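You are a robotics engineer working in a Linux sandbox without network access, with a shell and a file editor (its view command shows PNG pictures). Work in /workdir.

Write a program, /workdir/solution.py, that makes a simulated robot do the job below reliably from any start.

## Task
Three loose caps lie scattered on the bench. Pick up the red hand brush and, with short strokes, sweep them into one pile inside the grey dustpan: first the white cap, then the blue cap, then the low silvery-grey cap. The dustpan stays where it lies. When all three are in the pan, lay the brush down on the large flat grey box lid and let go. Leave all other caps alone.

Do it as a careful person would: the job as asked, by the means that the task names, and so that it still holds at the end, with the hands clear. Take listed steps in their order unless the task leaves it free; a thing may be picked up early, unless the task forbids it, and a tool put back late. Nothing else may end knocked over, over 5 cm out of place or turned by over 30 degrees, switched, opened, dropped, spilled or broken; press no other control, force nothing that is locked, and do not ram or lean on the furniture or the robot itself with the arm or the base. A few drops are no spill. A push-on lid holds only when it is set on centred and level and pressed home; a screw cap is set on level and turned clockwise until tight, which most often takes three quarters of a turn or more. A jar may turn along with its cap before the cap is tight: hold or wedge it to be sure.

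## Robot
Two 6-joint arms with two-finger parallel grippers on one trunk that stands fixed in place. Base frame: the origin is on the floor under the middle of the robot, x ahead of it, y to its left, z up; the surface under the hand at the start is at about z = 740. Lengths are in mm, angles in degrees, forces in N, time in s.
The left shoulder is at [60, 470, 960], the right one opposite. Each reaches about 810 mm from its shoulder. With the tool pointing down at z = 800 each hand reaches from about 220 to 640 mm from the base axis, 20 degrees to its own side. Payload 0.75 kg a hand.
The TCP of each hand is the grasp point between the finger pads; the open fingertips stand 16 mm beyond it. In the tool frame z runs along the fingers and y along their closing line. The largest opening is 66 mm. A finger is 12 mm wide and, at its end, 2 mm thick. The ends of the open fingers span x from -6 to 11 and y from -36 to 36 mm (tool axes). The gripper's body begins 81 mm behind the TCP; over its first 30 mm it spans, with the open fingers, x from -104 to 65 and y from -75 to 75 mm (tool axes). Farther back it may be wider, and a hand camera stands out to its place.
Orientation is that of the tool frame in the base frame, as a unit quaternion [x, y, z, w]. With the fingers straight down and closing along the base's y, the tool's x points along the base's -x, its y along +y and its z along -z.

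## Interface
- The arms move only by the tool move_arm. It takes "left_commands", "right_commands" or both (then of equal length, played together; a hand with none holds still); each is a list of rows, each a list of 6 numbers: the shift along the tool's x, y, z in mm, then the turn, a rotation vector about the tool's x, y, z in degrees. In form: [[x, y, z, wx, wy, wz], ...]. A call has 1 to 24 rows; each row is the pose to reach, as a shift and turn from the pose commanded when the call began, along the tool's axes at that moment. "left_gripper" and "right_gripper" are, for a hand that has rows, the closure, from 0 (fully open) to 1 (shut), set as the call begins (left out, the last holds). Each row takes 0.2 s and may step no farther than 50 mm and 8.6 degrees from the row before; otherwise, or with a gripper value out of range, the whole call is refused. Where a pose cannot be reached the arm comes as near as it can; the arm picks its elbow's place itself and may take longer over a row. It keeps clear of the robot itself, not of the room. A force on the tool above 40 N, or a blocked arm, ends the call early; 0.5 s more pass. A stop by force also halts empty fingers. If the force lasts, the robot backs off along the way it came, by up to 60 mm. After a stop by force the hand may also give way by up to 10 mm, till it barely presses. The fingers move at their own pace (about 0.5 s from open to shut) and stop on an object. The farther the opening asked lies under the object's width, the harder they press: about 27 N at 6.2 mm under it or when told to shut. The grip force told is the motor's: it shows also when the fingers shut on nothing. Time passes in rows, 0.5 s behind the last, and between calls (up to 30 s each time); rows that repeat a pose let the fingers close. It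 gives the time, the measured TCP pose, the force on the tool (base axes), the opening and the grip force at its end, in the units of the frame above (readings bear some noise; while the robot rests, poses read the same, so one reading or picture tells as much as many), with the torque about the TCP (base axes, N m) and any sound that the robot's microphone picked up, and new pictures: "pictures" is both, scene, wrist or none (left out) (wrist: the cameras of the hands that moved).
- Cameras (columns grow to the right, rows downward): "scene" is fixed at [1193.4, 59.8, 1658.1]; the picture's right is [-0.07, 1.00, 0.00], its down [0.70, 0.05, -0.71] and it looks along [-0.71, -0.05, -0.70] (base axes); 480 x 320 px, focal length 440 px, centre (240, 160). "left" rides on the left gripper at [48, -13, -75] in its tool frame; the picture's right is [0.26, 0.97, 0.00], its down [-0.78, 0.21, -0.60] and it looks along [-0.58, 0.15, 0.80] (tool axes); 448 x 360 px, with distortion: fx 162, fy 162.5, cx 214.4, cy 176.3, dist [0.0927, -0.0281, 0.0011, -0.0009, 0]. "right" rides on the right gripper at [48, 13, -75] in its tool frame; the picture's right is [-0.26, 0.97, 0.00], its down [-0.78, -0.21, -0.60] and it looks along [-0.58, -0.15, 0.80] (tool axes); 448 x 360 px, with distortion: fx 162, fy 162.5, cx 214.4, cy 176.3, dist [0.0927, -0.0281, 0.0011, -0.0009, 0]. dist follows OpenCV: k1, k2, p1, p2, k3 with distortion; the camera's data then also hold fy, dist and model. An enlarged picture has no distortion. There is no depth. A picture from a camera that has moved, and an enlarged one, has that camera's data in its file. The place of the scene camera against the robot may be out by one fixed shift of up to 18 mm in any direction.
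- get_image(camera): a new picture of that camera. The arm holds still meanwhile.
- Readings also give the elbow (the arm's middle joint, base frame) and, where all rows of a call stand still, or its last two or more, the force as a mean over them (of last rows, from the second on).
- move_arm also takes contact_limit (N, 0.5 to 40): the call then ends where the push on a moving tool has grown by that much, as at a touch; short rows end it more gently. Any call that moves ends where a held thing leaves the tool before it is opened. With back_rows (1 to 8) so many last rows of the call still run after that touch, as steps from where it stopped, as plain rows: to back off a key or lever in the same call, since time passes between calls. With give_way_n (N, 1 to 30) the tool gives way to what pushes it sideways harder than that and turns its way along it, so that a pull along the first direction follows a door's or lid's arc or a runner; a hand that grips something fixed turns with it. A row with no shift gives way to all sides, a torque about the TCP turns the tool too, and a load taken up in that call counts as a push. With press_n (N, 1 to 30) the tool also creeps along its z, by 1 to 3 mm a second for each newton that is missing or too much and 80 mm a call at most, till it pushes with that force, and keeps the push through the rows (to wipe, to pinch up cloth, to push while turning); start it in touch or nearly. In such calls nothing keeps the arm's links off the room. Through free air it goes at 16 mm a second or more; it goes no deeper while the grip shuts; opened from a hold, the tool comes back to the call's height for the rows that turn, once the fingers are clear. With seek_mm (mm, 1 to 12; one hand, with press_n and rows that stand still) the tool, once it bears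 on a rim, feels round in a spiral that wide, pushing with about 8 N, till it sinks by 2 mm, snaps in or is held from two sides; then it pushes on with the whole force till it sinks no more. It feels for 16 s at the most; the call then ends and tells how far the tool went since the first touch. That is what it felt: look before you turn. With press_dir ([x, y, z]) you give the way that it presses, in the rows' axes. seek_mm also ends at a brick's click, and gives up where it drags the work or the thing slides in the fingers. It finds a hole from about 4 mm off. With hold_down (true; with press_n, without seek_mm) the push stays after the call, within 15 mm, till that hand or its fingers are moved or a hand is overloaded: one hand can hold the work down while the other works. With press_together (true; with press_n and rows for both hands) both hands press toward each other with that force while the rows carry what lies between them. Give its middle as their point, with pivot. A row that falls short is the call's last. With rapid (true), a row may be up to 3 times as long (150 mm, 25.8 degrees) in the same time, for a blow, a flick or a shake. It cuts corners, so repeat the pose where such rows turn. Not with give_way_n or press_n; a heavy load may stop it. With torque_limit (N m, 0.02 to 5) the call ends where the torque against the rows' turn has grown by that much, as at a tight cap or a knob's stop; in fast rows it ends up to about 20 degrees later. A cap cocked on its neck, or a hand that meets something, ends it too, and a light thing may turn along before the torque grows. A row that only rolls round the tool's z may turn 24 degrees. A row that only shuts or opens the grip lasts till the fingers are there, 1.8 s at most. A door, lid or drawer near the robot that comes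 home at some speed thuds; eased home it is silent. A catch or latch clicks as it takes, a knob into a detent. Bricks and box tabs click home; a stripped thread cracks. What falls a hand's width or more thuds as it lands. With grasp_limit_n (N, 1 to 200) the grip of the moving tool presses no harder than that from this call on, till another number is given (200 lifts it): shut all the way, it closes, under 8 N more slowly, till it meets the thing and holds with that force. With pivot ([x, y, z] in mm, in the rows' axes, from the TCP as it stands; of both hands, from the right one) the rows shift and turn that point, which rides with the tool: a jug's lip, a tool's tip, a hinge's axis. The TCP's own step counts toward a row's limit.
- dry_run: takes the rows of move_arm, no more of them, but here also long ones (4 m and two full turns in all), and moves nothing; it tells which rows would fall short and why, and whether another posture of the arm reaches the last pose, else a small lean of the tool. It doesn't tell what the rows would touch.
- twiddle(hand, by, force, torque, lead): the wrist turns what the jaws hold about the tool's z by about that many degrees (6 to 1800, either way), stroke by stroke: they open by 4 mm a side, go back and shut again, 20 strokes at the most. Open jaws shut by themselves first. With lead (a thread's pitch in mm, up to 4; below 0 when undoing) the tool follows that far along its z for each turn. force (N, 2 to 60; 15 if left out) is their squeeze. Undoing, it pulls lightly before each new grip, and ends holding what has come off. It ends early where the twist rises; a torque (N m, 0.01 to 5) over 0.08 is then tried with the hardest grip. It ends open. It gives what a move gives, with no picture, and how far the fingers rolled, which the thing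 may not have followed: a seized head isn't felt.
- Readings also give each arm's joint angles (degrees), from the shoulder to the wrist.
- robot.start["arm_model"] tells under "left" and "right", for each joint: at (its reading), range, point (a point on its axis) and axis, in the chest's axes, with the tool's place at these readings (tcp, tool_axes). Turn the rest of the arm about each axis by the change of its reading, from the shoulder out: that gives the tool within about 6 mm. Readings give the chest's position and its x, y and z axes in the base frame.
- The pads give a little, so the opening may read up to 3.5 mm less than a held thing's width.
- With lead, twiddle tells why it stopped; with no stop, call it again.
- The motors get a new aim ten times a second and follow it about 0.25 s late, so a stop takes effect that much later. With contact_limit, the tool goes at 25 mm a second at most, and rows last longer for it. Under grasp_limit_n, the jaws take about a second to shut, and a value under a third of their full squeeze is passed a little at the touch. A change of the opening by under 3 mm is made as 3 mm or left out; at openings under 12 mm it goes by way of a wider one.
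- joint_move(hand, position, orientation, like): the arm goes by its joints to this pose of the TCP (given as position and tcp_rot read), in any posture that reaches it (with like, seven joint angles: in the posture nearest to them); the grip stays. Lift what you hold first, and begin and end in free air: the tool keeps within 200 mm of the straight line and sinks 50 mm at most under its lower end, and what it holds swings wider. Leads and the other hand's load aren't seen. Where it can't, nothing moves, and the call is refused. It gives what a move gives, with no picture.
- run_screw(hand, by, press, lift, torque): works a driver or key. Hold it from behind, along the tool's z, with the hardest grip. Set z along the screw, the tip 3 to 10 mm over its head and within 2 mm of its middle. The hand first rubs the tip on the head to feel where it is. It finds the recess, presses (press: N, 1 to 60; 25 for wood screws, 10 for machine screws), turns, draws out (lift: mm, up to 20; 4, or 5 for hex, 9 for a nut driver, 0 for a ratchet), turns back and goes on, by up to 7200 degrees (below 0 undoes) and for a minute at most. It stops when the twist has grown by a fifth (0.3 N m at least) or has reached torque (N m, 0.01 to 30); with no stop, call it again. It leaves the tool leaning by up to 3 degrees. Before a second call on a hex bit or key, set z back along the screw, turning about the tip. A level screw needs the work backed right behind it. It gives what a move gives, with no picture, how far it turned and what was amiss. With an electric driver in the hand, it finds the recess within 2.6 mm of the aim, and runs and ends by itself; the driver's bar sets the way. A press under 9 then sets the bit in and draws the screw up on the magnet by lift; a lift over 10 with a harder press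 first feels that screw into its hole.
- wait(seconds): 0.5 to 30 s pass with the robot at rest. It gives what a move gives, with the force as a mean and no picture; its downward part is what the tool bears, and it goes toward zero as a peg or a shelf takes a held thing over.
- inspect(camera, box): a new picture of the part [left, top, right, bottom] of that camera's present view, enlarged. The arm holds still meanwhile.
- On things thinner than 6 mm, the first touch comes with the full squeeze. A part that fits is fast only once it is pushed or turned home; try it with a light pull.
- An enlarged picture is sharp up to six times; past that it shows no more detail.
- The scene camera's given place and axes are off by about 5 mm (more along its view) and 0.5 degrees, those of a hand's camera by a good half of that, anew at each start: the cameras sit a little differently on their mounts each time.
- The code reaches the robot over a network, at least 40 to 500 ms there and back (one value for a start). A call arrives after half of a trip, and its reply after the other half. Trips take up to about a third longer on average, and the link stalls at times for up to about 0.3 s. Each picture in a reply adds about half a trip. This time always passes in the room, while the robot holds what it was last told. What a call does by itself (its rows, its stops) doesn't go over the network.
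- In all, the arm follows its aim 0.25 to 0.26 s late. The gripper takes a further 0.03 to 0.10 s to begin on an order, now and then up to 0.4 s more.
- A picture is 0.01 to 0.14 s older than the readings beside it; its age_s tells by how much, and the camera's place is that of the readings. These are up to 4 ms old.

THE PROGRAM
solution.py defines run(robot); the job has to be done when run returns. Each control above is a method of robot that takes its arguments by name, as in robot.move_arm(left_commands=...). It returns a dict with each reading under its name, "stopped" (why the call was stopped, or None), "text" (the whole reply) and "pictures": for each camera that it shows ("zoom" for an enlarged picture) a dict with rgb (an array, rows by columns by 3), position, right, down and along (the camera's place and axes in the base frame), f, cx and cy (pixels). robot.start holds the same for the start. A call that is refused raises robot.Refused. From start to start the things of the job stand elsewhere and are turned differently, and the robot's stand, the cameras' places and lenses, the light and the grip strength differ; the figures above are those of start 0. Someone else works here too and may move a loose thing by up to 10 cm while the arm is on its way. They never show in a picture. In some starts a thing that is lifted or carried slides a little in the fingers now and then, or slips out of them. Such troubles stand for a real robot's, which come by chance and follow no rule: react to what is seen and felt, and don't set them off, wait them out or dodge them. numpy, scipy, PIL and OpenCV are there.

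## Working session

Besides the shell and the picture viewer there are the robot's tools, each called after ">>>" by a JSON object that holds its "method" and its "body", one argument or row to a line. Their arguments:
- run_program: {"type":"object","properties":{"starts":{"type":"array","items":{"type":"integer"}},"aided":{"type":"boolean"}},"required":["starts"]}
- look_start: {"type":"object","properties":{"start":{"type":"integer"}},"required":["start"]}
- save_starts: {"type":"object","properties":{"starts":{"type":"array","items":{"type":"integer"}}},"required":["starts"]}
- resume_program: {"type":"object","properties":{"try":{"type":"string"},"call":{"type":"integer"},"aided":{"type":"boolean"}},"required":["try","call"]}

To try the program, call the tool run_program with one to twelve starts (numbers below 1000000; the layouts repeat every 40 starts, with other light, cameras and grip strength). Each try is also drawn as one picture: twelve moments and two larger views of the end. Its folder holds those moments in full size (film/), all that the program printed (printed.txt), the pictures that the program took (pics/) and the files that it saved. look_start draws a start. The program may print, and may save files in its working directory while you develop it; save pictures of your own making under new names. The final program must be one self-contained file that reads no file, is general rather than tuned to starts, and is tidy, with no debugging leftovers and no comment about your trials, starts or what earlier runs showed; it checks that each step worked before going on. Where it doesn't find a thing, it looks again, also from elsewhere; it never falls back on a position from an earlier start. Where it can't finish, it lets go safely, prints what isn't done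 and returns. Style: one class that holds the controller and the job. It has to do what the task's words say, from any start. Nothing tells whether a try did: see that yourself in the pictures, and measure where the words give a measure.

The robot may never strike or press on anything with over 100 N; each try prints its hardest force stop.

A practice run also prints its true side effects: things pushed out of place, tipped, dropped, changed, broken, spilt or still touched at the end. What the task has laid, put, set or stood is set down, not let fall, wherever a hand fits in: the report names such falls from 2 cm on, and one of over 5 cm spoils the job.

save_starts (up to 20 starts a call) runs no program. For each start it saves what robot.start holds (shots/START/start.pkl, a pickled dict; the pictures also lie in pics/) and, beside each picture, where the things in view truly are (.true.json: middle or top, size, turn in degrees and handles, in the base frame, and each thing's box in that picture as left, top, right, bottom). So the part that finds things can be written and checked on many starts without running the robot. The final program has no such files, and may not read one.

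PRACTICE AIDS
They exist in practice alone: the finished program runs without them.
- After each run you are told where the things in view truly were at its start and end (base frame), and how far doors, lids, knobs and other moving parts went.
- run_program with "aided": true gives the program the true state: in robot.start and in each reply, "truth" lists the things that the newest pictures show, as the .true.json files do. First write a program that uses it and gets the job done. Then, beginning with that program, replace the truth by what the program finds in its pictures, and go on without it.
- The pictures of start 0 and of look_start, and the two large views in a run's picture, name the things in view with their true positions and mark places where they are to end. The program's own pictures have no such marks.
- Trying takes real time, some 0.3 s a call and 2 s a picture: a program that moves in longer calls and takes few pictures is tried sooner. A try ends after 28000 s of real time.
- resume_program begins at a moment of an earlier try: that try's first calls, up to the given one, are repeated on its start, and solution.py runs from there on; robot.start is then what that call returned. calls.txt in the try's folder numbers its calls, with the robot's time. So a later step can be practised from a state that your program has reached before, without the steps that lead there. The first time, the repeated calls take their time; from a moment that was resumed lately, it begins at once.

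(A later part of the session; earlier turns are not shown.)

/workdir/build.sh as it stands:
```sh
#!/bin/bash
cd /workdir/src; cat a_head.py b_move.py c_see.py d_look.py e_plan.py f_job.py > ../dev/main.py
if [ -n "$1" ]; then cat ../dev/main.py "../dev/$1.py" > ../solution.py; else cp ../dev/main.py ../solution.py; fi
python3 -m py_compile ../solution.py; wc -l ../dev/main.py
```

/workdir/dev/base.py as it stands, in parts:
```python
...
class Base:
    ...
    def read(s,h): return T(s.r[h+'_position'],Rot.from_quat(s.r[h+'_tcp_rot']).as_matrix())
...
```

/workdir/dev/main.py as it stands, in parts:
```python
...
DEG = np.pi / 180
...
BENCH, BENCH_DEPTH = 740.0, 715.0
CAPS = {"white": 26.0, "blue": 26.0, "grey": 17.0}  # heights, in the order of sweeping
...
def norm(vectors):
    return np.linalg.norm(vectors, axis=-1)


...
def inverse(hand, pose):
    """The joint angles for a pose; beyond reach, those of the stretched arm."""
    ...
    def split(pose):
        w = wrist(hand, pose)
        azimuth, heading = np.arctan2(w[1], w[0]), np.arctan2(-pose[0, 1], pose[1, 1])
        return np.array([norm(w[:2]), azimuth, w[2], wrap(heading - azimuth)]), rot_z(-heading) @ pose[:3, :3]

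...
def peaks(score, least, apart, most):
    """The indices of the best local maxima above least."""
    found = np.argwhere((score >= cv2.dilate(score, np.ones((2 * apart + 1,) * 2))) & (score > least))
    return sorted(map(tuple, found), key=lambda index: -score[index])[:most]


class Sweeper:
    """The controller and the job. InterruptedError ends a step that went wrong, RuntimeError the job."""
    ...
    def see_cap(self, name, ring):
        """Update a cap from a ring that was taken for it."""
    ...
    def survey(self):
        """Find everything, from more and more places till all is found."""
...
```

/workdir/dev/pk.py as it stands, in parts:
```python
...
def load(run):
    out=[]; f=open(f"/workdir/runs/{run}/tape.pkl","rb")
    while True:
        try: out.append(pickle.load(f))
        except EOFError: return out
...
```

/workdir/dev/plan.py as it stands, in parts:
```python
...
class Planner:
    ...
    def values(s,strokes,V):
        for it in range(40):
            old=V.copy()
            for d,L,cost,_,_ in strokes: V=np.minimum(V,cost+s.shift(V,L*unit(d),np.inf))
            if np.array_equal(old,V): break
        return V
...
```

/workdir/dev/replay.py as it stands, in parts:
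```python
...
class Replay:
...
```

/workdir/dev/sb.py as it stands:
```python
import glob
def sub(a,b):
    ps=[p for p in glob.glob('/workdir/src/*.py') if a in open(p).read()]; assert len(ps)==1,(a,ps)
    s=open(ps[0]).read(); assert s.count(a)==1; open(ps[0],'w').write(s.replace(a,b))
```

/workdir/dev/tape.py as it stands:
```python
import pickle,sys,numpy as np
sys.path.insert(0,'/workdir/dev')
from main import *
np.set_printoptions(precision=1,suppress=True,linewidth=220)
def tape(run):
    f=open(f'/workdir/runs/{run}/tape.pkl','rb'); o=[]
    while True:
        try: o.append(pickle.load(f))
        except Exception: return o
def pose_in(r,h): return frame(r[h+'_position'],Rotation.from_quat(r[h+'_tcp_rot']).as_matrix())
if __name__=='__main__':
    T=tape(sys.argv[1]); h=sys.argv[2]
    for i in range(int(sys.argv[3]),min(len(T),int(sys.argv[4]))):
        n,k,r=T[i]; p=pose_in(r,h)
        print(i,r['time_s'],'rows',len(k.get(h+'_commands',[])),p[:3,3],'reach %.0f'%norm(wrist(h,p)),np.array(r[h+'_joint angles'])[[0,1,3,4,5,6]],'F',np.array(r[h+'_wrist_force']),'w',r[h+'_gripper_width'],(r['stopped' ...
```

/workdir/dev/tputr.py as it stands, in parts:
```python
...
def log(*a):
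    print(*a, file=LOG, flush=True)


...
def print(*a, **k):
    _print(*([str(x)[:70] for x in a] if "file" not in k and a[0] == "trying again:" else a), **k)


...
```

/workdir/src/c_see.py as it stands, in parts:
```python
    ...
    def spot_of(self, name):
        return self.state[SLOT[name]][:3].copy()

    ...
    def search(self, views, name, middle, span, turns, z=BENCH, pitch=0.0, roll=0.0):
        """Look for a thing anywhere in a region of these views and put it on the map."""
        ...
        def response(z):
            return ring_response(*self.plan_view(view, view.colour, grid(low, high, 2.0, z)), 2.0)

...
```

```bash
cd /workdir/dev; cat ringeval.py; cat dbg.py | head -120
```

```text
import pickle,numpy as np,cv2,sys
from main import *
np.set_printoptions(precision=2,suppress=True,linewidth=200)
D=pickle.load(open('ringdata0.pkl','rb'))+pickle.load(open('ringdata1.pkl','rb'))
def ev(f,label):
    real=[];ph=[]
    for d in D:
        R={z:r.astype(np.float32) for z,r in d['R'].items()}; sc=f(R,d); S=np.maximum(sc[18],sc[27]); P=[]
        for i,j in peaks(S,0.3,18,8):
            if d['free'][i,j]<0.8 or not d['edge'][i,j]: continue
            p=d['low']+2*np.array([i,j]); im=np.log(d['im'].astype(float)+15); t=np.median(im[max(i-8,0):i+9,max(j-8,0):j+9],(0,1))-np.median(im[d['free']>0.5],0)
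            P.append((p,S[i,j],t[2]-t[0]<-0.2 and t.mean()<-0.1,(i,j)))
        for n,c in d['caps']:
            i,j=((c[:2]-d['low'])/2).astype(int)
            if not(20<i<150 and 20<j<150) or d['free'][i,j]<0.97: continue
            el=np.degrees(np.arctan2(d['eye'][2]-765,norm(d['eye'][:2]-c[:2]))); m=[x for x in P if norm(x[0]-c[:2])<22]
            e=np.nan
            if m:
                h=27 if n=='ribbed cap' else 18; i,j=m[0][3]; a=sc[h][max(i-4,0):i+5,max(j-4,0):j+5]; w=np.maximum(a-0.8*a.max(),1e-9); g=np.mgrid[max(i-4,0):i+5,max(j-4,0):j+5][:,:a.shape[0],:a.shape[1]]
                e=norm(d['low']+2*(g*w).sum((1,2))/w.sum()-c[:2])
            real.append((el,m[0][1] if m else 0,e))
        ph+=[s for p,s,st,_ in P if not st and min([norm(p-c[:2]) for _,c in d['caps']]+[norm(p-k[:2]) for k in d['known']])>25]
    real=np.array(real); ph=np.array(ph); o=f'{label:22s}'
    for n in (10,30,90):
        th=np.sort(ph)[-n]; o+=f' | ph{n} th {th:.2f} miss {(real[:,1]<=th).sum()}'
    print(o,'| err',np.nanpercentile(real[:,2],[50,90,99]),len(real)); return real
if __name__=='__main__':
    r=ev(lambda R,d:{h:0.6*R[h]+0.4*R[2] for h in (18,27)},'now')
    for a,b in ((0,25),(25,30),(30,35),(35,45),(45,90)):
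        m=(r[:,0]>a)&(r[:,0]<=b); print('  elev',a,b,m.sum(),'miss %.2f'%(r[m,1]<0.42).mean(),'score',np.percentile(r[m,1],[10,50]),'err',np.nanpercentile(r[m,2],[50,90]))
    ev(lambda R,d:{h:0.75*R[h]+0.25*R[2] for h in (18,27)},'.75')
    ev(lambda R,d:{h:R[h] for h in (18,27)},'rim')
    for k in (3,5,7):
        ev(lambda R,d:{h:0.6*R[h]+0.4*cv2.dilate(R[2],np.ones((k,k))) for h in (18,27)},f'dil{k}')
    ev(lambda R,d:{h:0.75*R[h]+0.25*cv2.dilate(R[2],np.ones((5,5))) for h in (18,27)},f'.75 dil5')


# ---- debugging footer
import pickle, time, traceback
np.set_printoptions(precision=1, suppress=True, linewidth=220)
LOG = open("log.txt", "w")


def log(*a):
    print(*a, file=LOG, flush=True)


class Tape:
    def __init__(s, robot):
        s.robot, s.start, s.Refused, s.n, s.pics = robot, robot.start, robot.Refused, 0, 0
        s.file = open("tape.pkl", "wb"); pickle.dump(("start", {}, dict(robot.start)), s.file)
        s.truth = []
        s.note(robot.start)

    def note(s, r):
        if r.get("truth"): s.truth = r["truth"]

    def __getattr__(s, name):
        def call(**k):
            r = getattr(s.robot, name)(**k); s.n += 1
            pickle.dump((name, k, dict(r, state=s.me.state.copy(), holder=s.me.holder)), s.file); s.file.flush(); s.note(r)
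            if r.get("stopped"): log("   STOPPED", s.n, r["stopped"][:50])
            return r
        return call


def true_of(truth, name, near):
    kinds = {"white": "ribbed cap", "blue": "ribbed cap", "grey": "short-shot cap", "pan": "dustpan", "lid": "packing box lid", "brush": "hand brush"}
    c = [t for t in truth if t["name"] == kinds.get(name)]
    if not c: return None
    t = min(c, key=lambda t: norm(np.array(t.get("centre", t.get("top")))[:2] - near[:2]))
    p, a = np.array(t.get("centre", t.get("top")), float), t.get("yaw", 0) * DEG
    if name == "pan": p, a = p + 171.5 * way(a), a + np.pi
    return p, a


def err(self, name):
    v = self.state[SLOT[name]]; t = true_of(self.robot.truth, name, v)
    o = f"{name}{v[:2].round().astype(int)}"
    if name not in CAPS: o += f"/{wrap(v[3]) / DEG:.0f}"
    if name == "brush": o += f"/r{v[5] / DEG:.0f}/z{v[2] - BENCH:.0f}"
    if t is not None:
        o += f" e{(v[:2] - t[0][:2]).round().astype(int)}"
        if name not in CAPS: o += f"/{wrap((v[3] - t[1]) * (2 if name == 'lid' else 1)) / DEG / (2 if name == 'lid' else 1):.1f}"
    return o


def traced(name, after=None):
    inner = getattr(Sweeper, name)

    def outer(self, *a, **k):
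        try:
            r = inner(self, *a, **k)
        except Exception as e:
            log(f"[{self.robot.n} {self.reply['time_s']:.0f}s] {name} raised {str(e)[:40]}"); raise
        log(f"[{self.robot.n} {self.reply['time_s']:.0f}s] {name}", after(self, r, *a, **k) if after else "")
        return r
    setattr(Sweeper, name, outer)


def stroke_text(self, st, name):
    at = local(self.pose_of("pan"), self.spot_of(name))[:2]
    if st is None: return f"{name} at {at} stays"
    return (f"{name} at {at} dir {wrap(st.direction) / DEG:.0f} turn {wrap(st.direction - self.state[SLOT['pan']][3]) / DEG:.0f} L {st.length} hold {(st.hold / [1, 1, DEG, DEG]).round()}"
            f" {'MOUNT gap %.0f' % st.gap if st.mounts else ''} price {st.price:.1f}")


def seat_text(self):
    return f"{self.seat()[0] / DEG:.0f}/{self.seat()[1]:.0f}" if self.seats else ""


def cap_text(self, r, name):
    e = getattr(self, "expected", {}).pop(name, None); o = ""
    if e is not None:
        d = rot_z(-e[1]) @ (self.spot_of(name) - e[0]); o = f" OFF along {d[0]:.0f} side {d[1]:.0f}"
    return err(self, name) + " " + err(self, "pan") + f" age {self.pan_age} seat {seat_text(self)} w {self.opening('left'):.1f}" + o


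def swept_text(self, r, name, st):
    self.expected = {name: (self.spot_of(name), st.direction)}
    return ""


traced("survey", lambda self, r: "\n   " + "\n   ".join(err(self, n) for n in (*EDGES, *CAPS)) + f"\n   offs {self.state[:12] / DEG}")
traced("take", lambda self, r, hand, *a: f"{hand} w {self.opening(hand):.1f} seat {seat_text(self)}")
traced("settle", lambda self, r: seat_text(self))
traced("put", lambda self, r, pose: err(self, "brush"))
traced("check_brush", lambda self, r, hand: f"{hand} {r} " + err(self, "brush"))
traced("search_brush", lambda self, r, *a: f"{r} " + err(self, "brush"))
traced("find_brush", lambda self, r: err(self, "brush"))
traced("find_pan", lambda self, r, hand: err(self, "pan"))
traced("find_lid", lambda self, r: err(self, "lid"))
traced("find_cap", cap_text)
traced("next_stroke", stroke_text)
traced("sweep_stroke", swept_text)
traced("look", lambda self, r, hand, *a, **k: f"{hand} {r.seen if r else None}")
traced("track_caps", lambda self, r, *a: r)


_print = print
def print(*a, **k):
    _print(*([str(x)[:70] for x in a] if "file" not in k and a[0] == "trying again:" else a), **k)


def run(robot):
    t = time.time(); s = Sweeper(Tape(robot)); s.robot.me = s
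    try:
        s.work()
    except Exception:
        log(traceback.format_exc()); print("CRASH", traceback.format_exc().splitlines()[-3:])
    print(f"calls {s.robot.n} swept {len(s.swept)} laid {s.laid} wall {time.time() - t:.0f}")
```

```bash
cd /workdir/dev; cp -r ../src ../src_078; cat > /tmp/e1.py <<'EOF'
from sb import sub
sub('''        foot = response(BENCH + 2)
''','''        foot = cv2.dilate(response(BENCH + 2), np.ones((5, 5)))
''')
sub("peaks(np.maximum(*scores.values()), 0.42, 18, 6)","peaks(np.maximum(*scores.values()), 0.43, 18, 6)")
sub('''                score -= 0.8 * abs(inverse(hand, pose) - now).max() + norm(eye - middle) / 250
''','''                score -= 0.8 * abs(inverse(hand, pose) - now).max() + norm(eye - middle) / 250
                score -= 0.15 * max(0, 35 - np.arctan2(eye[2] - middle[2], norm((eye - middle)[:2])) / DEG)
''')
EOF
PYTHONPATH=. python3 /tmp/e1.py; cd ..; ./build.sh dbg; cd dev; OMP_NUM_THREADS=1 python3 ringeval.py
```

```text
1779 ../dev/main.py
now                    | ph10 th 0.41 miss 82 | ph30 th 0.36 miss 70 | ph90 th 0.32 miss 66 | err [ 6.46 12.57 17.48] 1176
  elev 0 25 40 miss 0.23 score [0.   0.54] err [ 6.93 11.16]
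  elev 25 30 240 miss 0.18 score [0.   0.61] err [ 6.66 12.18]
  elev 30 35 521 miss 0.04 score [0.49 0.64] err [ 6.65 12.66]
  elev 35 45 272 miss 0.03 score [0.59 0.69] err [ 6.36 12.5 ]
  elev 45 90 103 miss 0.04 score [0.63 0.74] err [ 5.39 12.3 ]
.75                    | ph10 th 0.49 miss 75 | ph30 th 0.42 miss 56 | ph90 th 0.35 miss 48 | err [ 6.28 12.48 17.63] 1176
rim                    | ph10 th 0.80 miss 824 | ph30 th 0.76 miss 634 | ph90 th 0.66 miss 338 | err [ 6.42 13.66 20.45] 1176
dil3                   | ph10 th 0.42 miss 74 | ph30 th 0.37 miss 65 | ph90 th 0.33 miss 63 | err [ 6.39 12.49 17.58] 1176
dil5                   | ph10 th 0.43 miss 67 | ph30 th 0.38 miss 57 | ph90 th 0.34 miss 57 | err [ 6.47 12.55 17.92] 1176
dil7                   | ph10 th 0.48 miss 78 | ph30 th 0.40 miss 54 | ph90 th 0.36 miss 54 | err [ 6.44 12.64 17.88] 1176
.75 dil5               | ph10 th 0.51 miss 79 | ph30 th 0.43 miss 55 | ph90 th 0.36 miss 51 | err [ 6.29 12.55 18.49] 1176
```

```bash
cd /workdir/dev; ls; cat rp.py; ls ../runs | tail -40
```

```text
__pycache__
base.py
bench.py
camerr.py
cases
collect.py
common.py
cover.py
cover2.py
creep.py
cs.py
ctl.py
dbg.py
dragx.py
dx.py
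ed.py
errmodel.py
exp.py
f.sh
far.py
fexp.py
gap.py
gexp.py
gexp_body.py
grab.py
held.py
hexp.py
hist.py
hp.py
hyst.py
hyst2.py
inhand.py
jexp.py
jumps.py
kicks.py
l10.py
lay.py
lg.sh
lip.py
lipstat.py
main.py
mock.py
mont.py
offline.py
offline2.py
offvar.py
ov.py
panmoves.py
pantrack.py
pexp.py
pexp_body.py
phantom.py
pk.py
plan.py
plantest.py
planviz.py
plat.py
prof.pkl
puts.py
replay.py
rgrip.py
ringdata.py
ringdata0.pkl
ringdata1.pkl
ringdbg.py
ringeval.py
rp.py
rput.py
rput2.py
rput3.py
rput4.py
rroll.py
sb.py
seat.pkl
seat.py
seat2.py
seat3.py
seat4.py
seat5.py
seat6.py
seat7.py
seatdata.py
see.py
short.py
slides.pkl
slides.py
slides2.py
slides3.py
slides4.py
slides5.py
slides6.py
slides7.py
slip.py
slope.pkl
slope2.py
slope3.py
slope4.py
slopedata.py
stops.py
t1.py
t2.py
t3.py
t4.py
t_bias.py
t_cap.py
t_f2.py
t_f3.py
t_f4.py
t_f5.py
t_f6.py
t_fl.py
t_force.py
t_lean.py
t_marg.py
t_marg2.py
t_plan2.py
t_reach.py
t_rest.py
t_see.py
t_spot.py
t_st.py
t_tip.py
t_x.py
tape.py
tdrop.py
texp.py
tints.py
tints0.pkl
tints1.pkl
tints2.py
tnear.py
tops.py
tput.py
tputr.py
truecam.py
views.py
xg.py
import sys; sys.path.insert(0,'/workdir/dev')
from tape import *
def at(T,i):
    s=Sweeper(Record(start=T[0][2])); r=T[i][2]; s.reply=r; s.holder=r['holder']; s.grip=GRIP.get(s.holder)
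    nxt=T[min(i+1,len(T)-1)][2]; s.state=nxt['state'].copy(); s.found=set(EDGES)|set(CAPS)
    return s
if __name__=='__main__':
    T=tape(sys.argv[1])
    for i in map(int,sys.argv[2:]):
        if not T[i][2].get('pictures'): print(i,'none'); continue
        s=at(T,i); v=s.view_of('left'); s.note_seat(v)
        print(i,'seat',np.array(s.seats[-1])/[DEG,1] if s.seats else None,[(r.spot.round(),round(float(r.score),2),round(float(r.light),2)) for r in s.rings(v,np.array([450,100]),np.array([790,440]))])
074_start475
075_start414
075_start419
075_start428
076_start500
076_start501
076_start502
076_start503
076_start504
076_start505
076_start506
076_start507
076_start508
076_start509
076_start510
076_start511
077_start512
077_start514
077_start515
077_start516
077_start517
077_start518
077_start519
077_start520
077_start521
077_start522
077_start523
077_start524
078_start525
078_start526
078_start527
078_start528
078_start529
078_start531
078_start532
078_start533
078_start534
078_start535
078_start536
078_start537
```

```bash
cd /workdir/dev; cat tape.py | head -30; cat replay.py | head -40; ls ../runs/078_start525; head -20 ../runs/078_start525/log.txt
```

```text
import pickle,sys,numpy as np
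sys.path.insert(0,'/workdir/dev')
from main import *
np.set_printoptions(precision=1,suppress=True,linewidth=220)
def tape(run):
    f=open(f'/workdir/runs/{run}/tape.pkl','rb'); o=[]
    while True:
        try: o.append(pickle.load(f))
        except Exception: return o
def pose_in(r,h): return frame(r[h+'_position'],Rotation.from_quat(r[h+'_tcp_rot']).as_matrix())
if __name__=='__main__':
    T=tape(sys.argv[1]); h=sys.argv[2]
    for i in range(int(sys.argv[3]),min(len(T),int(sys.argv[4]))):
        n,k,r=T[i]; p=pose_in(r,h)
        print(i,r['time_s'],'rows',len(k.get(h+'_commands',[])),p[:3,3],'reach %.0f'%norm(wrist(h,p)),np.array(r[h+'_joint angles'])[[0,1,3,4,5,6]],'F',np.array(r[h+'_wrist_force']),'w',r[h+'_gripper_width'],(r['stopped'] or '')[:18])
from tape import *
from PIL import Image
class End(Exception): pass
class Replay:
    class Refused(Exception): pass
    def __init__(s,T,upto): s.T,s.n,s.upto,s.start=T,0,upto,T[0][2]
    def __getattr__(s,name):
        def call(**k):
            if s.n>=s.upto: raise End
            s.n+=1; return s.T[s.n][2]
        return call
def upto(run,n):
    """The sweeper just before call n+1 is sent."""
    T=tape(run); s=Sweeper(Replay(T,n))
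    try: s.work()
    except End: pass
    return s,T
def overlay(s,view,names,rgb,Z=3,state=None):
    state=s.state if state is None else state
    im=cv2.resize(rgb,None,fx=Z,fy=Z,interpolation=cv2.INTER_CUBIC); cam=s.camera(view,state)
    for name in names:
        pose=place(state[SLOT[name]])
        if name in CAPS: pts=np.array([29*way(a)+[0,0,CAPS[name]] for a in np.arange(0,6.28,0.3)])
        else: pts=edge_samples(name,local(pose,cam[:3,3]))[0]
        for p in project(view.lens,cam,apply(pose,pts)): cv2.circle(im,tuple(np.rint((p+0.5)*Z).astype(int).tolist()),2,(0,255,0),-1)
    return im
def show(*ims): Image.fromarray(np.hstack(ims)).save("/workdir/pics/z.png")
calls.txt
film
film.png
log.txt
pics
printed.txt
solution.py
tape.pkl
[7 21s] search_brush True brush[ 247 -252]/-87/r0/z1
[7 21s] survey 
   brush[ 248 -252]/-87/r0/z1
   pan[732 219]/146
   lid[ 475 -323]/161
   bench[193 500]/-0
   white[ 619 -106]
   blue[408  11]
   grey[240  92]
   offs [-1.3 -0.1 -0.   4.9 -0.3  2.8 -0.7 -0.2 -0.   1.6  1.5  0.9]
[9 37s] look right {'pan': None, 'bench': None, 'lid': True}
[9 37s] check_brush right True brush[ 245 -252]/-87/r0/z1
[13 46s] take right w 35.5 seat 0/0
[15 54s] look left {'pan': None, 'bench': None, 'lid': True}
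[15 54s] track_caps ['white']
[15 54s] find_cap white[ 616 -116] pan[731 219]/146 age 2 seat 0/0 w 65.9
[15 54s] next_stroke white at [-91.3 342.5] dir 124 turn -22 L 110.0 hold [ 1. 60.  3.  0.]  price 34.5
[19 73s] sweep_stroke 
[29 89s] put brush[380 -80]/-15/r0/z0
[31 97s] look left {'pan': None, 'bench': True, 'lid': True}
```

```bash
cd /workdir/dev; cat > svcmp.py <<'EOF'
from replay import *
import glob,re,sys
runs=sorted(p.split('/')[-1] for p in glob.glob('/workdir/runs/07[678]_*'))
for run in runs[int(sys.argv[1])::2]:
    f=open(f'/workdir/runs/{run}/tape.pkl','rb'); T=[pickle.load(f) for _ in range(14)]
    s=Sweeper(Replay(T,13))
    try: s.survey()
    except Exception as e: print(run,'EXC',e); continue
    old={n:np.array(list(map(float,re.search(n+r'\[\s*(-?\d+)\s+(-?\d+)\]',open(f'/workdir/runs/{run}/log.txt').read()).groups()))) for n in CAPS}
    print(run,s.robot.n,[round(float(norm(s.spot_of(n)[:2]-old[n]))) for n in CAPS],flush=True)
EOF
export OMP_NUM_THREADS=1; (python3 svcmp.py 0 > /tmp/a0 2>&1 & python3 svcmp.py 1 > /tmp/a1 2>&1; wait); cat /tmp/a0 /tmp/a1 | sort | paste - - -
```

```text
076_start500 7 [21, 1, 1]	076_start501 7 [1, 1, 1]	076_start502 7 [1, 1, 2]
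076_start503 7 [1, 1, 23]	076_start504 8 [0, 1, 13]	076_start505 7 [0, 1, 1]
076_start506 7 [1, 2, 0]	076_start507 7 [1, 0, 2]	076_start508 7 [1, 10, 1]
076_start509 7 [2, 0, 1]	076_start510 7 [0, 1, 1]	076_start511 7 [0, 1, 1]
077_start512 7 [14, 1, 2]	077_start514 7 [0, 1, 1]	077_start515 7 [0, 0, 1]
077_start516 7 [1, 4, 1]	077_start517 7 [1, 1, 1]	077_start518 7 [1, 2, 1]
077_start519 7 [1, 1, 1]	077_start520 7 [0, 1, 1]	077_start521 7 [1, 1, 3]
077_start522 7 [3, 1, 1]	077_start523 7 [0, 0, 1]	077_start524 7 [1, 1, 1]
078_start525 7 [2, 1, 0]	078_start526 7 [1, 2, 1]	078_start527 7 [0, 1, 0]
078_start528 7 [0, 1, 1]	078_start529 7 [1, 0, 0]	078_start531 7 [1, 1, 2]
078_start532 7 [1, 1, 2]	078_start533 7 [2, 0, 1]	078_start534 7 [2, 0, 1]
078_start535 7 [0, 2, 7]	078_start536 7 [1, 1, 1]	078_start537 7 [0, 14, 7]
```

```bash
cd /workdir; ls shots | sort -n | tr '\n' ' '; ls shots/0 shots/0/pics 2>/dev/null; python3 - <<'EOF'
import json,glob
for n in (20,23,24,32,17,28,15):
    for d in glob.glob('/workdir/shots/*'):
        if int(d.split('/')[-1])%40==n:
            f=glob.glob(d+'/**/*scene*.true.json',recursive=True)
            t=json.load(open(f[0]))
            t=t if isinstance(t,list) else t.get('things',t)
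            print(n,d,[(x['name'][:6],x.get('centre',x.get('top'))[:2]) for x in t if 'cap' in x['name']])
EOF
for r in 076_start500 076_start503 076_start504 077_start512 078_start537 076_start508 078_start535; do echo $r; sed -n 7,9p runs/$r/log.txt | tr '\n' ' '; echo; done
```

```text
0 1 2 3 4 5 6 7 8 9 10 11 12 13 14 15 16 17 18 19 20 21 22 23 24 25 26 27 28 29 30 31 32 33 34 35 36 37 38 39 shots/0:
pics
start.pkl

shots/0/pics:
000_left.json
000_left.png
000_left.true.json
000_right.json
000_right.png
000_right.true.json
000_scene.json
000_scene.png
000_scene.true.json
20 /workdir/shots/20 [('ribbed', [559.0, 12.0]), ('ribbed', [361.0, 12.0]), ('short-', [276.0, 103.0])]
23 /workdir/shots/23 [('ribbed', [597.0, 28.0]), ('ribbed', [433.0, -5.0]), ('short-', [315.0, 100.0])]
24 /workdir/shots/24 [('ribbed', [661.0, -135.0]), ('ribbed', [432.0, -140.0]), ('short-', [323.0, -49.0])]
32 /workdir/shots/32 [('ribbed', [575.0, -25.0]), ('ribbed', [359.0, 72.0]), ('short-', [229.0, 154.0])]
17 /workdir/shots/17 [('ribbed', [604.0, -28.0]), ('ribbed', [354.0, -10.0]), ('short-', [280.0, 60.0])]
28 /workdir/shots/28 [('ribbed', [650.0, 112.0]), ('ribbed', [405.0, 121.0]), ('short-', [313.0, 202.0])]
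15 /workdir/shots/15 [('ribbed', [618.0, -53.0]), ('ribbed', [413.0, -63.0]), ('short-', [346.0, 17.0])]
076_start500
   white[558  12]    blue[361  13]    grey[278 109] 
076_start503
   white[591  23]    blue[428 -10]    grey[300 100] 
076_start504
   white[ 664 -137]    blue[ 432 -142]    grey[312 -46] 
077_start512
   white[573 -26]    blue[359  72]    grey[236 154] 
078_start537
   white[599 -27]    blue[350 -10]    grey[277  64] 
076_start508
   white[649 105]    blue[406 117]    grey[311 193] 
078_start535
   white[616 -63]    blue[412 -68]    grey[347  16] 
```

```bash
cd /workdir/dev; cat > svcmp2.py <<'EOF'
from replay import *
import glob,re,sys,json
runs=sorted(p.split('/')[-1] for p in glob.glob('/workdir/runs/07[678]_*'))
for run in runs[int(sys.argv[1])::2]:
    f=open(f'/workdir/runs/{run}/tape.pkl','rb'); T=[pickle.load(f) for _ in range(14)]
    t=json.load(open(f'/workdir/shots/{int(run.split("start")[1])%40}/pics/000_scene.true.json')); t=t if isinstance(t,list) else t['things']
    tr=np.array([x.get('centre',x.get('top'))[:2] for x in t if 'cap' in x['name']])
    s=Sweeper(Replay(T,13))
    try: s.survey()
    except Exception as e: print(run,'EXC',e); continue
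    old={n:np.array(list(map(float,re.search(n+r'\[\s*(-?\d+)\s+(-?\d+)\]',open(f'/workdir/runs/{run}/log.txt').read()).groups()))) for n in CAPS}
    print(run[-3:],s.robot.n,[round(float(norm(old[n]-tr).min())) for n in CAPS],[round(float(norm(s.spot_of(n)[:2]-tr).min())) for n in CAPS],flush=True)
EOF
export OMP_NUM_THREADS=1; (python3 svcmp2.py 0 > /tmp/a0 2>&1 & python3 svcmp2.py 1 > /tmp/a1 2>&1; wait); cat /tmp/a0 /tmp/a1 | sort | paste - - -
```

```text
500 7 [1, 1, 6] [21, 1, 6]	501 7 [5, 5, 13] [7, 7, 13]	502 7 [1, 4, 14] [2, 3, 15]
503 7 [8, 7, 15] [8, 6, 16]	504 8 [4, 2, 11] [4, 3, 4]	505 7 [7, 2, 9] [7, 2, 9]
506 7 [10, 9, 15] [10, 8, 15]	507 7 [3, 2, 11] [2, 2, 13]	508 7 [7, 4, 9] [8, 6, 10]
509 7 [14, 13, 18] [14, 13, 19]	510 7 [1, 3, 8] [2, 2, 8]	511 7 [7, 5, 8] [7, 6, 9]
512 7 [2, 0, 7] [13, 1, 8]	514 7 [2, 18, 11] [2, 18, 10]	515 7 [4, 2, 8] [4, 3, 8]
516 7 [9, 7, 17] [10, 7, 16]	517 7 [5, 4, 9] [6, 4, 10]	518 7 [13, 10, 15] [13, 9, 15]
519 7 [4, 2, 8] [6, 3, 8]	520 7 [2, 1, 9] [2, 1, 8]	521 7 [8, 8, 18] [9, 8, 16]
522 7 [4, 1, 4] [3, 0, 4]	523 7 [4, 1, 8] [3, 2, 8]	524 7 [0, 1, 8] [1, 1, 7]
525 7 [4, 3, 9] [5, 4, 9]	526 7 [3, 4, 9] [3, 4, 10]	527 7 [7, 4, 9] [7, 4, 9]
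528 7 [7, 7, 13] [7, 6, 14]	529 7 [4, 2, 6] [3, 2, 6]	531 7 [3, 2, 7] [3, 3, 9]
532 7 [0, 1, 6] [1, 1, 8]	533 7 [3, 4, 15] [4, 4, 15]	534 7 [5, 5, 5] [5, 5, 5]
535 7 [10, 5, 1] [10, 5, 7]	536 7 [7, 5, 3] [7, 5, 4]	537 7 [5, 4, 5] [5, 14, 11]
```

```bash
cd /workdir/dev; cat > /tmp/e1.py <<'EOF'
from sb import sub
sub('''            for ring in group:
                self.see_cap(name, ring)
        return True''','''            for ring in reversed(group):
                self.see_cap(name, ring)
        return True''')
EOF
PYTHONPATH=. python3 /tmp/e1.py; cd ..; ./build.sh dbg; cd dev; export OMP_NUM_THREADS=1; (python3 svcmp2.py 0 > /tmp/a0 2>&1 & python3 svcmp2.py 1 > /tmp/a1 2>&1; wait); cat /tmp/a0 /tmp/a1 | sort | paste - - -
```

```text
1779 ../dev/main.py
500 7 [1, 1, 6] [0, 1, 6]	501 7 [5, 5, 13] [10, 10, 8]	502 7 [1, 4, 14] [3, 2, 5]
503 7 [8, 7, 15] [7, 7, 5]	504 8 [4, 2, 11] [4, 3, 6]	505 7 [7, 2, 9] [7, 2, 12]
506 7 [10, 9, 15] [10, 8, 8]	507 7 [3, 2, 11] [2, 2, 5]	508 7 [7, 4, 9] [7, 5, 7]
509 7 [14, 13, 18] [12, 13, 11]	510 7 [1, 3, 8] [2, 3, 7]	511 7 [7, 5, 8] [7, 6, 9]
512 7 [2, 0, 7] [3, 1, 10]	514 7 [2, 18, 11] [2, 2, 7]	515 7 [4, 2, 8] [4, 3, 8]
516 7 [9, 7, 17] [6, 5, 11]	517 7 [5, 4, 9] [6, 4, 6]	518 7 [13, 10, 15] [13, 9, 7]
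519 7 [4, 2, 8] [6, 3, 8]	520 7 [2, 1, 9] [2, 1, 1]	521 7 [8, 8, 18] [9, 8, 7]
522 7 [4, 1, 4] [2, 0, 7]	523 7 [4, 1, 8] [3, 2, 8]	524 7 [0, 1, 8] [1, 1, 7]
525 7 [4, 3, 9] [2, 3, 11]	526 7 [3, 4, 9] [3, 4, 6]	527 7 [7, 4, 9] [7, 4, 8]
528 7 [7, 7, 13] [7, 6, 14]	529 7 [4, 2, 6] [5, 2, 5]	531 7 [3, 2, 7] [3, 3, 4]
532 7 [0, 1, 6] [1, 1, 8]	533 7 [3, 4, 15] [3, 5, 7]	534 7 [5, 5, 5] [5, 5, 5]
535 7 [10, 5, 1] [10, 5, 4]	536 7 [7, 5, 3] [7, 5, 4]	537 7 [5, 4, 5] [5, 4, 6]
```

>>> {"method": "run_program", "body": {
  "starts": [538,539,540,541,542,543,544,545,546,547,548,549]
}}

```text
start 538: the program ran to its end; ended at 966 s after 314 calls; force stops 0; side effects: none; picture: runs/079_start538/film.png
truly, at the start (base frame, mm): hand brush middle [246.0, -210.0, 779.0], turned 75.0 degrees; ribbed cap middle [566.0, -70.0, 753.0], turned -7.0 degrees; dustpan middle [548.0, 266.0, 772.0], turned 7.0 degrees; ribbed cap middle [354.0, 15.0, 753.0], turned 27.0 degrees; short-shot cap middle [281.0, 115.0, 748.0], turned 63.0 degrees; packing box lid middle [540.0, -290.0, 749.0], turned -90.0 degrees; mould cleaner spray button middle [800.0, -195.0, 929.0], slid to -0.0 (shut 0.0, open 3.0); spare wear plate middle [730.0, -320.0, 751.0], turned -90.0 degrees; mould cleaner spray can middle [800.0, -195.0, 829.0], turned 175.0 degrees
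truly, at the end (base frame, mm): hand brush middle [537.0, -286.0, 797.0], turned 106.0 degrees; ribbed cap middle [581.0, 257.0, 757.0], turned -99.0 degrees; dustpan middle [547.0, 266.0, 772.0], turned 7.0 degrees; ribbed cap middle [605.0, 189.0, 757.0], turned -7.0 degrees; short-shot cap middle [644.0, 231.0, 753.0], turned 59.0 degrees; packing box lid middle [540.0, -290.0, 749.0], turned -90.0 degrees; marker pen middle [440.0, -650.0, 749.0], turned -70.0 degrees; sponge middle [540.0, -640.0, 756.0]
truly, parts that move: mould cleaner spray button slides from 0 (shut) to 3 (open) mm: -0 at the start, -0 to -0 on the way, -0 at the end; mould release spray button slides from 0 (shut) to 3 (open) mm: -0 at the start, -0 to -0 on the way, -0 at the end; rust guard spray button slides from 0 (shut) to 3 (open) mm: -0 at the start, -0 to -0 on the way, -0 at the end; power off button slides from 0 (shut) to 3 (open) mm: -0 at the start, -0 to -0 on the way, -0 at the end; power on button slides from 0 (shut) to 3 (open) mm: -0 at the start, -0 to -0 on the way, -0 at the end
calls 314 swept 3 laid True wall 875

start 539: the program ran to its end; ended at 448 s after 142 calls; force stops 0; side effects: none; picture: runs/079_start539/film.png
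truly, at the start (base frame, mm): hand brush middle [307.0, -340.0, 779.0], turned 63.0 degrees; ribbed cap middle [592.0, -39.0, 753.0], turned -86.0 degrees; dustpan middle [634.0, 250.0, 772.0], turned 161.0 degrees; ribbed cap middle [384.0, -22.0, 753.0], turned 124.0 degrees; short-shot cap middle [275.0, 93.0, 748.0], turned 26.0 degrees; packing box lid middle [590.0, -290.0, 749.0], turned -90.0 degrees
truly, at the end (base frame, mm): hand brush middle [590.0, -286.0, 797.0], turned 106.0 degrees; ribbed cap middle [615.0, 258.0, 757.0], turned -56.0 degrees; dustpan middle [643.0, 247.0, 772.0], turned 162.0 degrees; ribbed cap middle [571.0, 218.0, 757.0], turned 124.0 degrees; short-shot cap middle [561.0, 274.0, 753.0], turned 49.0 degrees; packing box lid middle [590.0, -290.0, 749.0], turned -90.0 degrees; marker pen middle [490.0, -650.0, 749.0], turned -70.0 degrees; sponge middle [590.0, -640.0, 756.0]
truly, parts that move: mould cleaner spray button slides from 0 (shut) to 3 (open) mm: -0 at the start, -0 to -0 on the way, -0 at the end; power off button slides from 0 (shut) to 3 (open) mm: -0 at the start, -0 to -0 on the way, -0 at the end; power on button slides from 0 (shut) to 3 (open) mm: -0 at the start, -0 to -0 on the way, -0 at the end; mould release spray button slides from 0 (shut) to 3 (open) mm: -0 at the start, -0 to -0 on the way, -0 at the end; rust guard spray button slides from 0 (shut) to 3 (open) mm: -0 at the start, -0 to -0 on the way, -0 at the end
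calls 142 swept 3 laid True wall 404

start 540: the program ran to its end; ended at 341 s after 120 calls; force stops 0; side effects: none; picture: runs/079_start540/film.png
truly, at the start (base frame, mm): hand brush middle [267.0, -292.0, 779.0], turned 79.0 degrees; ribbed cap middle [559.0, 12.0, 753.0], turned -64.0 degrees; dustpan middle [484.0, 256.0, 772.0], turned -82.0 degrees; ribbed cap middle [361.0, 12.0, 753.0], turned -98.0 degrees; short-shot cap middle [276.0, 103.0, 748.0], turned -24.0 degrees; packing box lid middle [504.0, -228.0, 749.0], turned 103.0 degrees; mould cleaner spray button middle [800.0, -195.0, 929.0], slid to -0.0 (shut 0.0, open 3.0); spare wear plate middle [730.0, -320.0, 751.0], turned -90.0 degrees; mould cleaner spray can middle [800.0, -195.0, 829.0], turned 175.0 degrees
truly, at the end (base frame, mm): hand brush middle [498.0, -222.0, 797.0], turned 119.0 degrees; ribbed cap middle [484.0, 239.0, 757.0], turned -66.0 degrees; dustpan middle [483.0, 263.0, 772.0], turned -82.0 degrees; ribbed cap middle [442.0, 200.0, 757.0], turned -83.0 degrees; short-shot cap middle [495.0, 180.0, 753.0], turned -17.0 degrees; packing box lid middle [504.0, -228.0, 749.0], turned 103.0 degrees; marker pen middle [440.0, -650.0, 749.0], turned -70.0 degrees; sponge middle [540.0, -640.0, 756.0]
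truly, parts that move: mould cleaner spray button slides from 0 (shut) to 3 (open) mm: -0 at the start, -0 to -0 on the way, -0 at the end; mould release spray button slides from 0 (shut) to 3 (open) mm: -0 at the start, -0 to -0 on the way, -0 at the end
calls 120 swept 3 laid True wall 315

start 541: the program ran to its end; ended at 495 s after 158 calls; force stops 0; side effects: none; picture: runs/079_start541/film.png
truly, at the start (base frame, mm): hand brush middle [328.0, -228.0, 779.0], turned 104.0 degrees; ribbed cap middle [610.0, 97.0, 753.0], turned -142.0 degrees; dustpan middle [551.0, 448.0, 772.0], turned 176.0 degrees; ribbed cap middle [334.0, 55.0, 753.0], turned -105.0 degrees; short-shot cap middle [344.0, 168.0, 748.0], turned -177.0 degrees; packing box lid middle [522.0, -320.0, 749.0], turned 88.0 degrees
truly, at the end (base frame, mm): hand brush middle [521.0, -319.0, 797.0], turned 104.0 degrees; ribbed cap middle [520.0, 457.0, 757.0], turned -150.0 degrees; dustpan middle [552.0, 448.0, 772.0], turned 177.0 degrees; ribbed cap middle [492.0, 407.0, 757.0], turned -103.0 degrees; short-shot cap middle [456.0, 450.0, 753.0], turned -179.0 degrees; packing box lid middle [522.0, -320.0, 749.0], turned 88.0 degrees; marker pen middle [440.0, -600.0, 749.0], turned -70.0 degrees; sponge middle [540.0, -590.0, 756.0]
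truly, parts that move: mould release spray button slides from 0 (shut) to 3 (open) mm: -0 at the start, -0 to -0 on the way, -0 at the end; mould cleaner spray button slides from 0 (shut) to 3 (open) mm: -0 at the start, -0 to -0 on the way, -0 at the end; rust guard spray button slides from 0 (shut) to 3 (open) mm: -0 at the start, -0 to -0 on the way, -0 at the end
calls 158 swept 3 laid True wall 425

start 542: the program ran to its end; ended at 373 s after 132 calls; force stops 0; side effects: none; picture: runs/079_start542/film.png
truly, at the start (base frame, mm): hand brush middle [424.0, -251.0, 779.0], turned -97.0 degrees; ribbed cap middle [584.0, 71.0, 753.0], turned 178.0 degrees; dustpan middle [616.0, 387.0, 772.0], turned -160.0 degrees; ribbed cap middle [410.0, 91.0, 753.0], turned -116.0 degrees; short-shot cap middle [310.0, 151.0, 748.0], turned 83.0 degrees; packing box lid middle [590.0, -240.0, 749.0], turned -90.0 degrees
truly, at the end (base frame, mm): hand brush middle [595.0, -235.0, 797.0], turned 105.0 degrees; ribbed cap middle [593.0, 384.0, 757.0], turned 172.0 degrees; dustpan middle [625.0, 391.0, 772.0], turned -158.0 degrees; ribbed cap middle [578.0, 328.0, 757.0], turned -106.0 degrees; short-shot cap middle [538.0, 370.0, 753.0], turned 57.0 degrees; packing box lid middle [590.0, -240.0, 749.0], turned -90.0 degrees; marker pen middle [490.0, -600.0, 749.0], turned -70.0 degrees; sponge middle [590.0, -590.0, 756.0]
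truly, parts that move: right bench drawer slides from 0 (shut) to 360 (open) mm: 0 at the start, 0 to 0 on the way, 0 at the end; mould cleaner spray button slides from 0 (shut) to 3 (open) mm: -0 at the start, -0 to -0 on the way, -0 at the end; power off button slides from 0 (shut) to 3 (open) mm: -0 at the start, -0 to -0 on the way, -0 at the end; power on button slides from 0 (shut) to 3 (open) mm: -0 at the start, -0 to -0 on the way, -0 at the end; emergency stop button slides from 0 (shut) to 6 (open) mm: 0 at the start, 0 to 0 on the way, 0 at the end; cycle start key slides from 0 (shut) to 2 (open) mm: -0 at the start, -0 to -0 on the way, -0 at the end
calls 132 swept 3 laid True wall 323

start 543: the program ran to its end; ended at 532 s after 162 calls; force stops 0; side effects: none; picture: runs/079_start543/film.png
truly, at the start (base frame, mm): hand brush middle [361.0, -357.0, 779.0], turned 1.0 degrees; ribbed cap middle [597.0, 28.0, 753.0], turned 48.0 degrees; dustpan middle [688.0, 329.0, 772.0], turned 134.0 degrees; ribbed cap middle [433.0, -5.0, 753.0], turned 146.0 degrees; short-shot cap middle [315.0, 100.0, 748.0], turned 93.0 degrees; packing box lid middle [640.0, -290.0, 749.0], turned -90.0 degrees
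truly, at the end (base frame, mm): hand brush middle [639.0, -294.0, 797.0], turned -120.0 degrees; ribbed cap middle [661.0, 344.0, 757.0], turned 70.0 degrees; dustpan middle [688.0, 329.0, 772.0], turned 134.0 degrees; ribbed cap middle [604.0, 349.0, 757.0], turned 154.0 degrees; short-shot cap middle [631.0, 399.0, 753.0], turned 134.0 degrees; packing box lid middle [640.0, -290.0, 749.0], turned -90.0 degrees; marker pen middle [540.0, -650.0, 749.0], turned -70.0 degrees
truly, parts that move: right bench drawer slides from 0 (shut) to 360 (open) mm: 0 at the start, 0 to 0 on the way, 0 at the end; left bench drawer slides from 0 (shut) to 360 (open) mm: 0 at the start, 0 to 0 on the way, 0 at the end; mould release spray button slides from 0 (shut) to 3 (open) mm: -0 at the start, -0 to -0 on the way, -0 at the end
calls 162 swept 3 laid True wall 456

start 544: the program ran to its end; ended at 722 s after 264 calls; force stops 1, the hardest at 40 N; side effects: none; picture: runs/079_start544/film.png
truly, at the start (base frame, mm): hand brush middle [319.0, -438.0, 779.0], turned 44.0 degrees; ribbed cap middle [661.0, -135.0, 753.0], turned -69.0 degrees; dustpan middle [678.0, 148.0, 772.0], turned 114.0 degrees; ribbed cap middle [432.0, -140.0, 753.0], turned 133.0 degrees; short-shot cap middle [323.0, -49.0, 748.0], turned 171.0 degrees; packing box lid middle [610.0, -477.0, 749.0], turned 85.0 degrees; left bench drawer middle [383.0, 0.0, 616.0], slid to 0.0 (shut 0.0, open 360.0)
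truly, at the end (base frame, mm): hand brush middle [606.0, -469.0, 797.0], turned 101.0 degrees; ribbed cap middle [665.0, 162.0, 757.0], turned -103.0 degrees; dustpan middle [679.0, 147.0, 772.0], turned 114.0 degrees; ribbed cap middle [606.0, 175.0, 757.0], turned 123.0 degrees; short-shot cap middle [645.0, 216.0, 753.0], turned 160.0 degrees; packing box lid middle [610.0, -477.0, 749.0], turned 85.0 degrees
truly, parts that move: left bench drawer slides from 0 (shut) to 360 (open) mm: 0 at the start, 0 to 0 on the way, 0 at the end; right bench drawer slides from 0 (shut) to 360 (open) mm: 0 at the start, 0 to 0 on the way, 0 at the end; mould cleaner spray button slides from 0 (shut) to 3 (open) mm: -0 at the start, -0 to -0 on the way, -0 at the end; rust guard spray button slides from 0 (shut) to 3 (open) mm: -0 at the start, -0 to -0 on the way, -0 at the end
trying again: stopped in row 15 (left hand): the force on the tool passed its limit 
calls 264 swept 3 laid True wall 657

start 545: the program ran to its end; ended at 617 s after 231 calls; force stops 0; side effects: none; picture: runs/079_start545/film.png
truly, at the start (base frame, mm): hand brush middle [320.0, -291.0, 779.0], turned 32.0 degrees; ribbed cap middle [614.0, 99.0, 753.0], turned -161.0 degrees; dustpan middle [604.0, 387.0, 772.0], turned 165.0 degrees; ribbed cap middle [400.0, 110.0, 753.0], turned -90.0 degrees; short-shot cap middle [293.0, 202.0, 748.0], turned -39.0 degrees; packing box lid middle [590.0, -190.0, 749.0], turned -90.0 degrees
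truly, at the end (base frame, mm): hand brush middle [588.0, -189.0, 797.0], turned -120.0 degrees; ribbed cap middle [579.0, 404.0, 757.0], turned -142.0 degrees; dustpan middle [604.0, 387.0, 772.0], turned 165.0 degrees; ribbed cap middle [536.0, 365.0, 757.0], turned -111.0 degrees; short-shot cap middle [525.0, 421.0, 753.0], turned -82.0 degrees; packing box lid middle [590.0, -190.0, 749.0], turned -90.0 degrees; marker pen middle [490.0, -550.0, 749.0], turned -70.0 degrees; sponge middle [590.0, -540.0, 756.0]
truly, parts that move: mould release spray button slides from 0 (shut) to 3 (open) mm: -0 at the start, -0 to -0 on the way, -0 at the end; mould cleaner spray button slides from 0 (shut) to 3 (open) mm: -0 at the start, -0 to -0 on the way, -0 at the end; right bench drawer slides from 0 (shut) to 360 (open) mm: 0 at the start, 0 to 0 on the way, 0 at the end; power off button slides from 0 (shut) to 3 (open) mm: -0 at the start, -0 to -0 on the way, -0 at the end; power on button slides from 0 (shut) to 3 (open) mm: -0 at the start, -0 to -0 on the way, -0 at the end; emergency stop button slides from 0 (shut) to 6 (open) mm: 0 at the start, 0 to 0 on the way, 0 at the end
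calls 231 swept 3 laid True wall 520

start 546: the program ran to its end; ended at 920 s after 307 calls; force stops 0; side effects: none; picture: runs/079_start546/film.png
truly, at the start (base frame, mm): hand brush middle [322.0, -224.0, 779.0], turned -153.0 degrees; ribbed cap middle [600.0, 56.0, 753.0], turned 179.0 degrees; dustpan middle [664.0, 377.0, 772.0], turned 129.0 degrees; ribbed cap middle [409.0, 62.0, 753.0], turned 161.0 degrees; short-shot cap middle [256.0, 132.0, 748.0], turned 152.0 degrees; packing box lid middle [590.0, -240.0, 749.0], turned -90.0 degrees
truly, at the end (base frame, mm): hand brush middle [591.0, -234.0, 797.0], turned 105.0 degrees; ribbed cap middle [673.0, 382.0, 756.0], turned -143.0 degrees; dustpan middle [669.0, 374.0, 772.0], turned 130.0 degrees; ribbed cap middle [653.0, 436.0, 757.0], turned -143.0 degrees; short-shot cap middle [606.0, 403.0, 752.0], turned 175.0 degrees; packing box lid middle [590.0, -240.0, 749.0], turned -90.0 degrees; marker pen middle [490.0, -600.0, 749.0], turned -70.0 degrees; sponge middle [590.0, -590.0, 756.0]
truly, parts that move: right bench drawer slides from 0 (shut) to 360 (open) mm: 0 at the start, 0 to 0 on the way, 0 at the end; mould cleaner spray button slides from 0 (shut) to 3 (open) mm: -0 at the start, -0 to -0 on the way, -0 at the end
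calls 307 swept 3 laid True wall 740

start 547: the program ran to its end; ended at 516 s after 163 calls; force stops 0; side effects: none; picture: runs/079_start547/film.png
truly, at the start (base frame, mm): hand brush middle [292.0, -346.0, 779.0], turned 54.0 degrees; ribbed cap middle [592.0, -13.0, 753.0], turned 91.0 degrees; dustpan middle [524.0, 424.0, 772.0], turned -159.0 degrees; ribbed cap middle [385.0, 61.0, 753.0], turned 124.0 degrees; short-shot cap middle [310.0, 160.0, 748.0], turned 127.0 degrees; packing box lid middle [561.0, -237.0, 749.0], turned 80.0 degrees; left bench drawer middle [333.0, 200.0, 616.0], slid to 0.0 (shut 0.0, open 360.0)
truly, at the end (base frame, mm): hand brush middle [560.0, -223.0, 797.0], turned 96.0 degrees; ribbed cap middle [502.0, 410.0, 757.0], turned 92.0 degrees; dustpan middle [528.0, 426.0, 772.0], turned -158.0 degrees; ribbed cap middle [480.0, 345.0, 757.0], turned 124.0 degrees; short-shot cap middle [439.0, 396.0, 753.0], turned 113.0 degrees; packing box lid middle [561.0, -237.0, 749.0], turned 80.0 degrees; marker pen middle [490.0, -600.0, 749.0], turned -70.0 degrees; sponge middle [590.0, -590.0, 756.0]
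truly, parts that move: left bench drawer slides from 0 (shut) to 360 (open) mm: 0 at the start, 0 to 0 on the way, 0 at the end; right bench drawer slides from 0 (shut) to 360 (open) mm: 0 at the start, 0 to 0 on the way, 0 at the end; mould cleaner spray button slides from 0 (shut) to 3 (open) mm: -0 at the start, -0 to -0 on the way, -0 at the end; power off button slides from 0 (shut) to 3 (open) mm: -0 at the start, -0 to -0 on the way, -0 at the end; power on button slides from 0 (shut) to 3 (open) mm: -0 at the start, -0 to -0 on the way, -0 at the end; emergency stop button slides from 0 (shut) to 6 (open) mm: 0 at the start, 0 to 0 on the way, 0 at the end
calls 163 swept 3 laid True wall 463

start 548: the program ran to its end; ended at 533 s after 236 calls; force stops 0; side effects: none; picture: runs/079_start548/film.png
truly, at the start (base frame, mm): hand brush middle [325.0, -144.0, 779.0], turned 28.0 degrees; ribbed cap middle [650.0, 112.0, 753.0], turned -116.0 degrees; dustpan middle [608.0, 429.0, 772.0], turned -112.0 degrees; ribbed cap middle [405.0, 121.0, 753.0], turned 59.0 degrees; short-shot cap middle [313.0, 202.0, 748.0], turned -100.0 degrees; packing box lid middle [590.0, -190.0, 749.0], turned -90.0 degrees
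truly, at the end (base frame, mm): hand brush middle [590.0, -192.0, 797.0], turned -120.0 degrees; ribbed cap middle [585.0, 408.0, 757.0], turned -103.0 degrees; dustpan middle [608.0, 429.0, 772.0], turned -112.0 degrees; ribbed cap middle [622.0, 365.0, 757.0], turned 19.0 degrees; short-shot cap middle [569.0, 345.0, 753.0], turned -131.0 degrees; packing box lid middle [590.0, -190.0, 749.0], turned -90.0 degrees; marker pen middle [490.0, -550.0, 749.0], turned -70.0 degrees; sponge middle [590.0, -540.0, 756.0]
truly, parts that move: mould release spray button slides from 0 (shut) to 3 (open) mm: -0 at the start, -0 to -0 on the way, -0 at the end; right bench drawer slides from 0 (shut) to 360 (open) mm: 0 at the start, 0 to 0 on the way, 0 at the end; mould cleaner spray button slides from 0 (shut) to 3 (open) mm: -0 at the start, -0 to -0 on the way, -0 at the end; left bench drawer slides from 0 (shut) to 360 (open) mm: 0 at the start, 0 to 0 on the way, 0 at the end; power off button slides from 0 (shut) to 3 (open) mm: -0 at the start, -0 to -0 on the way, -0 at the end; power on button slides from 0 (shut) to 3 (open) mm: -0 at the start, -0 to -0 on the way, -0 at the end; emergency stop button slides from 0 (shut) to 6 (open) mm: 0 at the start, 0 to 0 on the way, 0 at the end
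calls 236 swept 3 laid True wall 437

start 549: the program ran to its end; ended at 414 s after 141 calls; force stops 0; side effects: none; picture: runs/079_start549/film.png
truly, at the start (base frame, mm): hand brush middle [327.0, -217.0, 779.0], turned -86.0 degrees; ribbed cap middle [639.0, -80.0, 753.0], turned 114.0 degrees; dustpan middle [679.0, 266.0, 772.0], turned 174.0 degrees; ribbed cap middle [413.0, 7.0, 753.0], turned -140.0 degrees; short-shot cap middle [342.0, 103.0, 748.0], turned -65.0 degrees; packing box lid middle [584.0, -324.0, 749.0], turned -88.0 degrees
truly, at the end (base frame, mm): hand brush middle [583.0, -320.0, 797.0], turned 107.0 degrees; ribbed cap middle [660.0, 276.0, 757.0], turned 125.0 degrees; dustpan middle [684.0, 266.0, 772.0], turned 175.0 degrees; ribbed cap middle [619.0, 236.0, 757.0], turned -128.0 degrees; short-shot cap middle [613.0, 308.0, 753.0], turned -21.0 degrees; packing box lid middle [584.0, -324.0, 749.0], turned -88.0 degrees; marker pen middle [490.0, -650.0, 749.0], turned -70.0 degrees; sponge middle [590.0, -640.0, 756.0]
truly, parts that move: mould cleaner spray button slides from 0 (shut) to 3 (open) mm: -0 at the start, -0 to -0 on the way, -0 at the end; mould release spray button slides from 0 (shut) to 3 (open) mm: -0 at the start, -0 to -0 on the way, -0 at the end; rust guard spray button slides from 0 (shut) to 3 (open) mm: -0 at the start, -0 to -0 on the way, -0 at the end
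calls 141 swept 3 laid True wall 357
```

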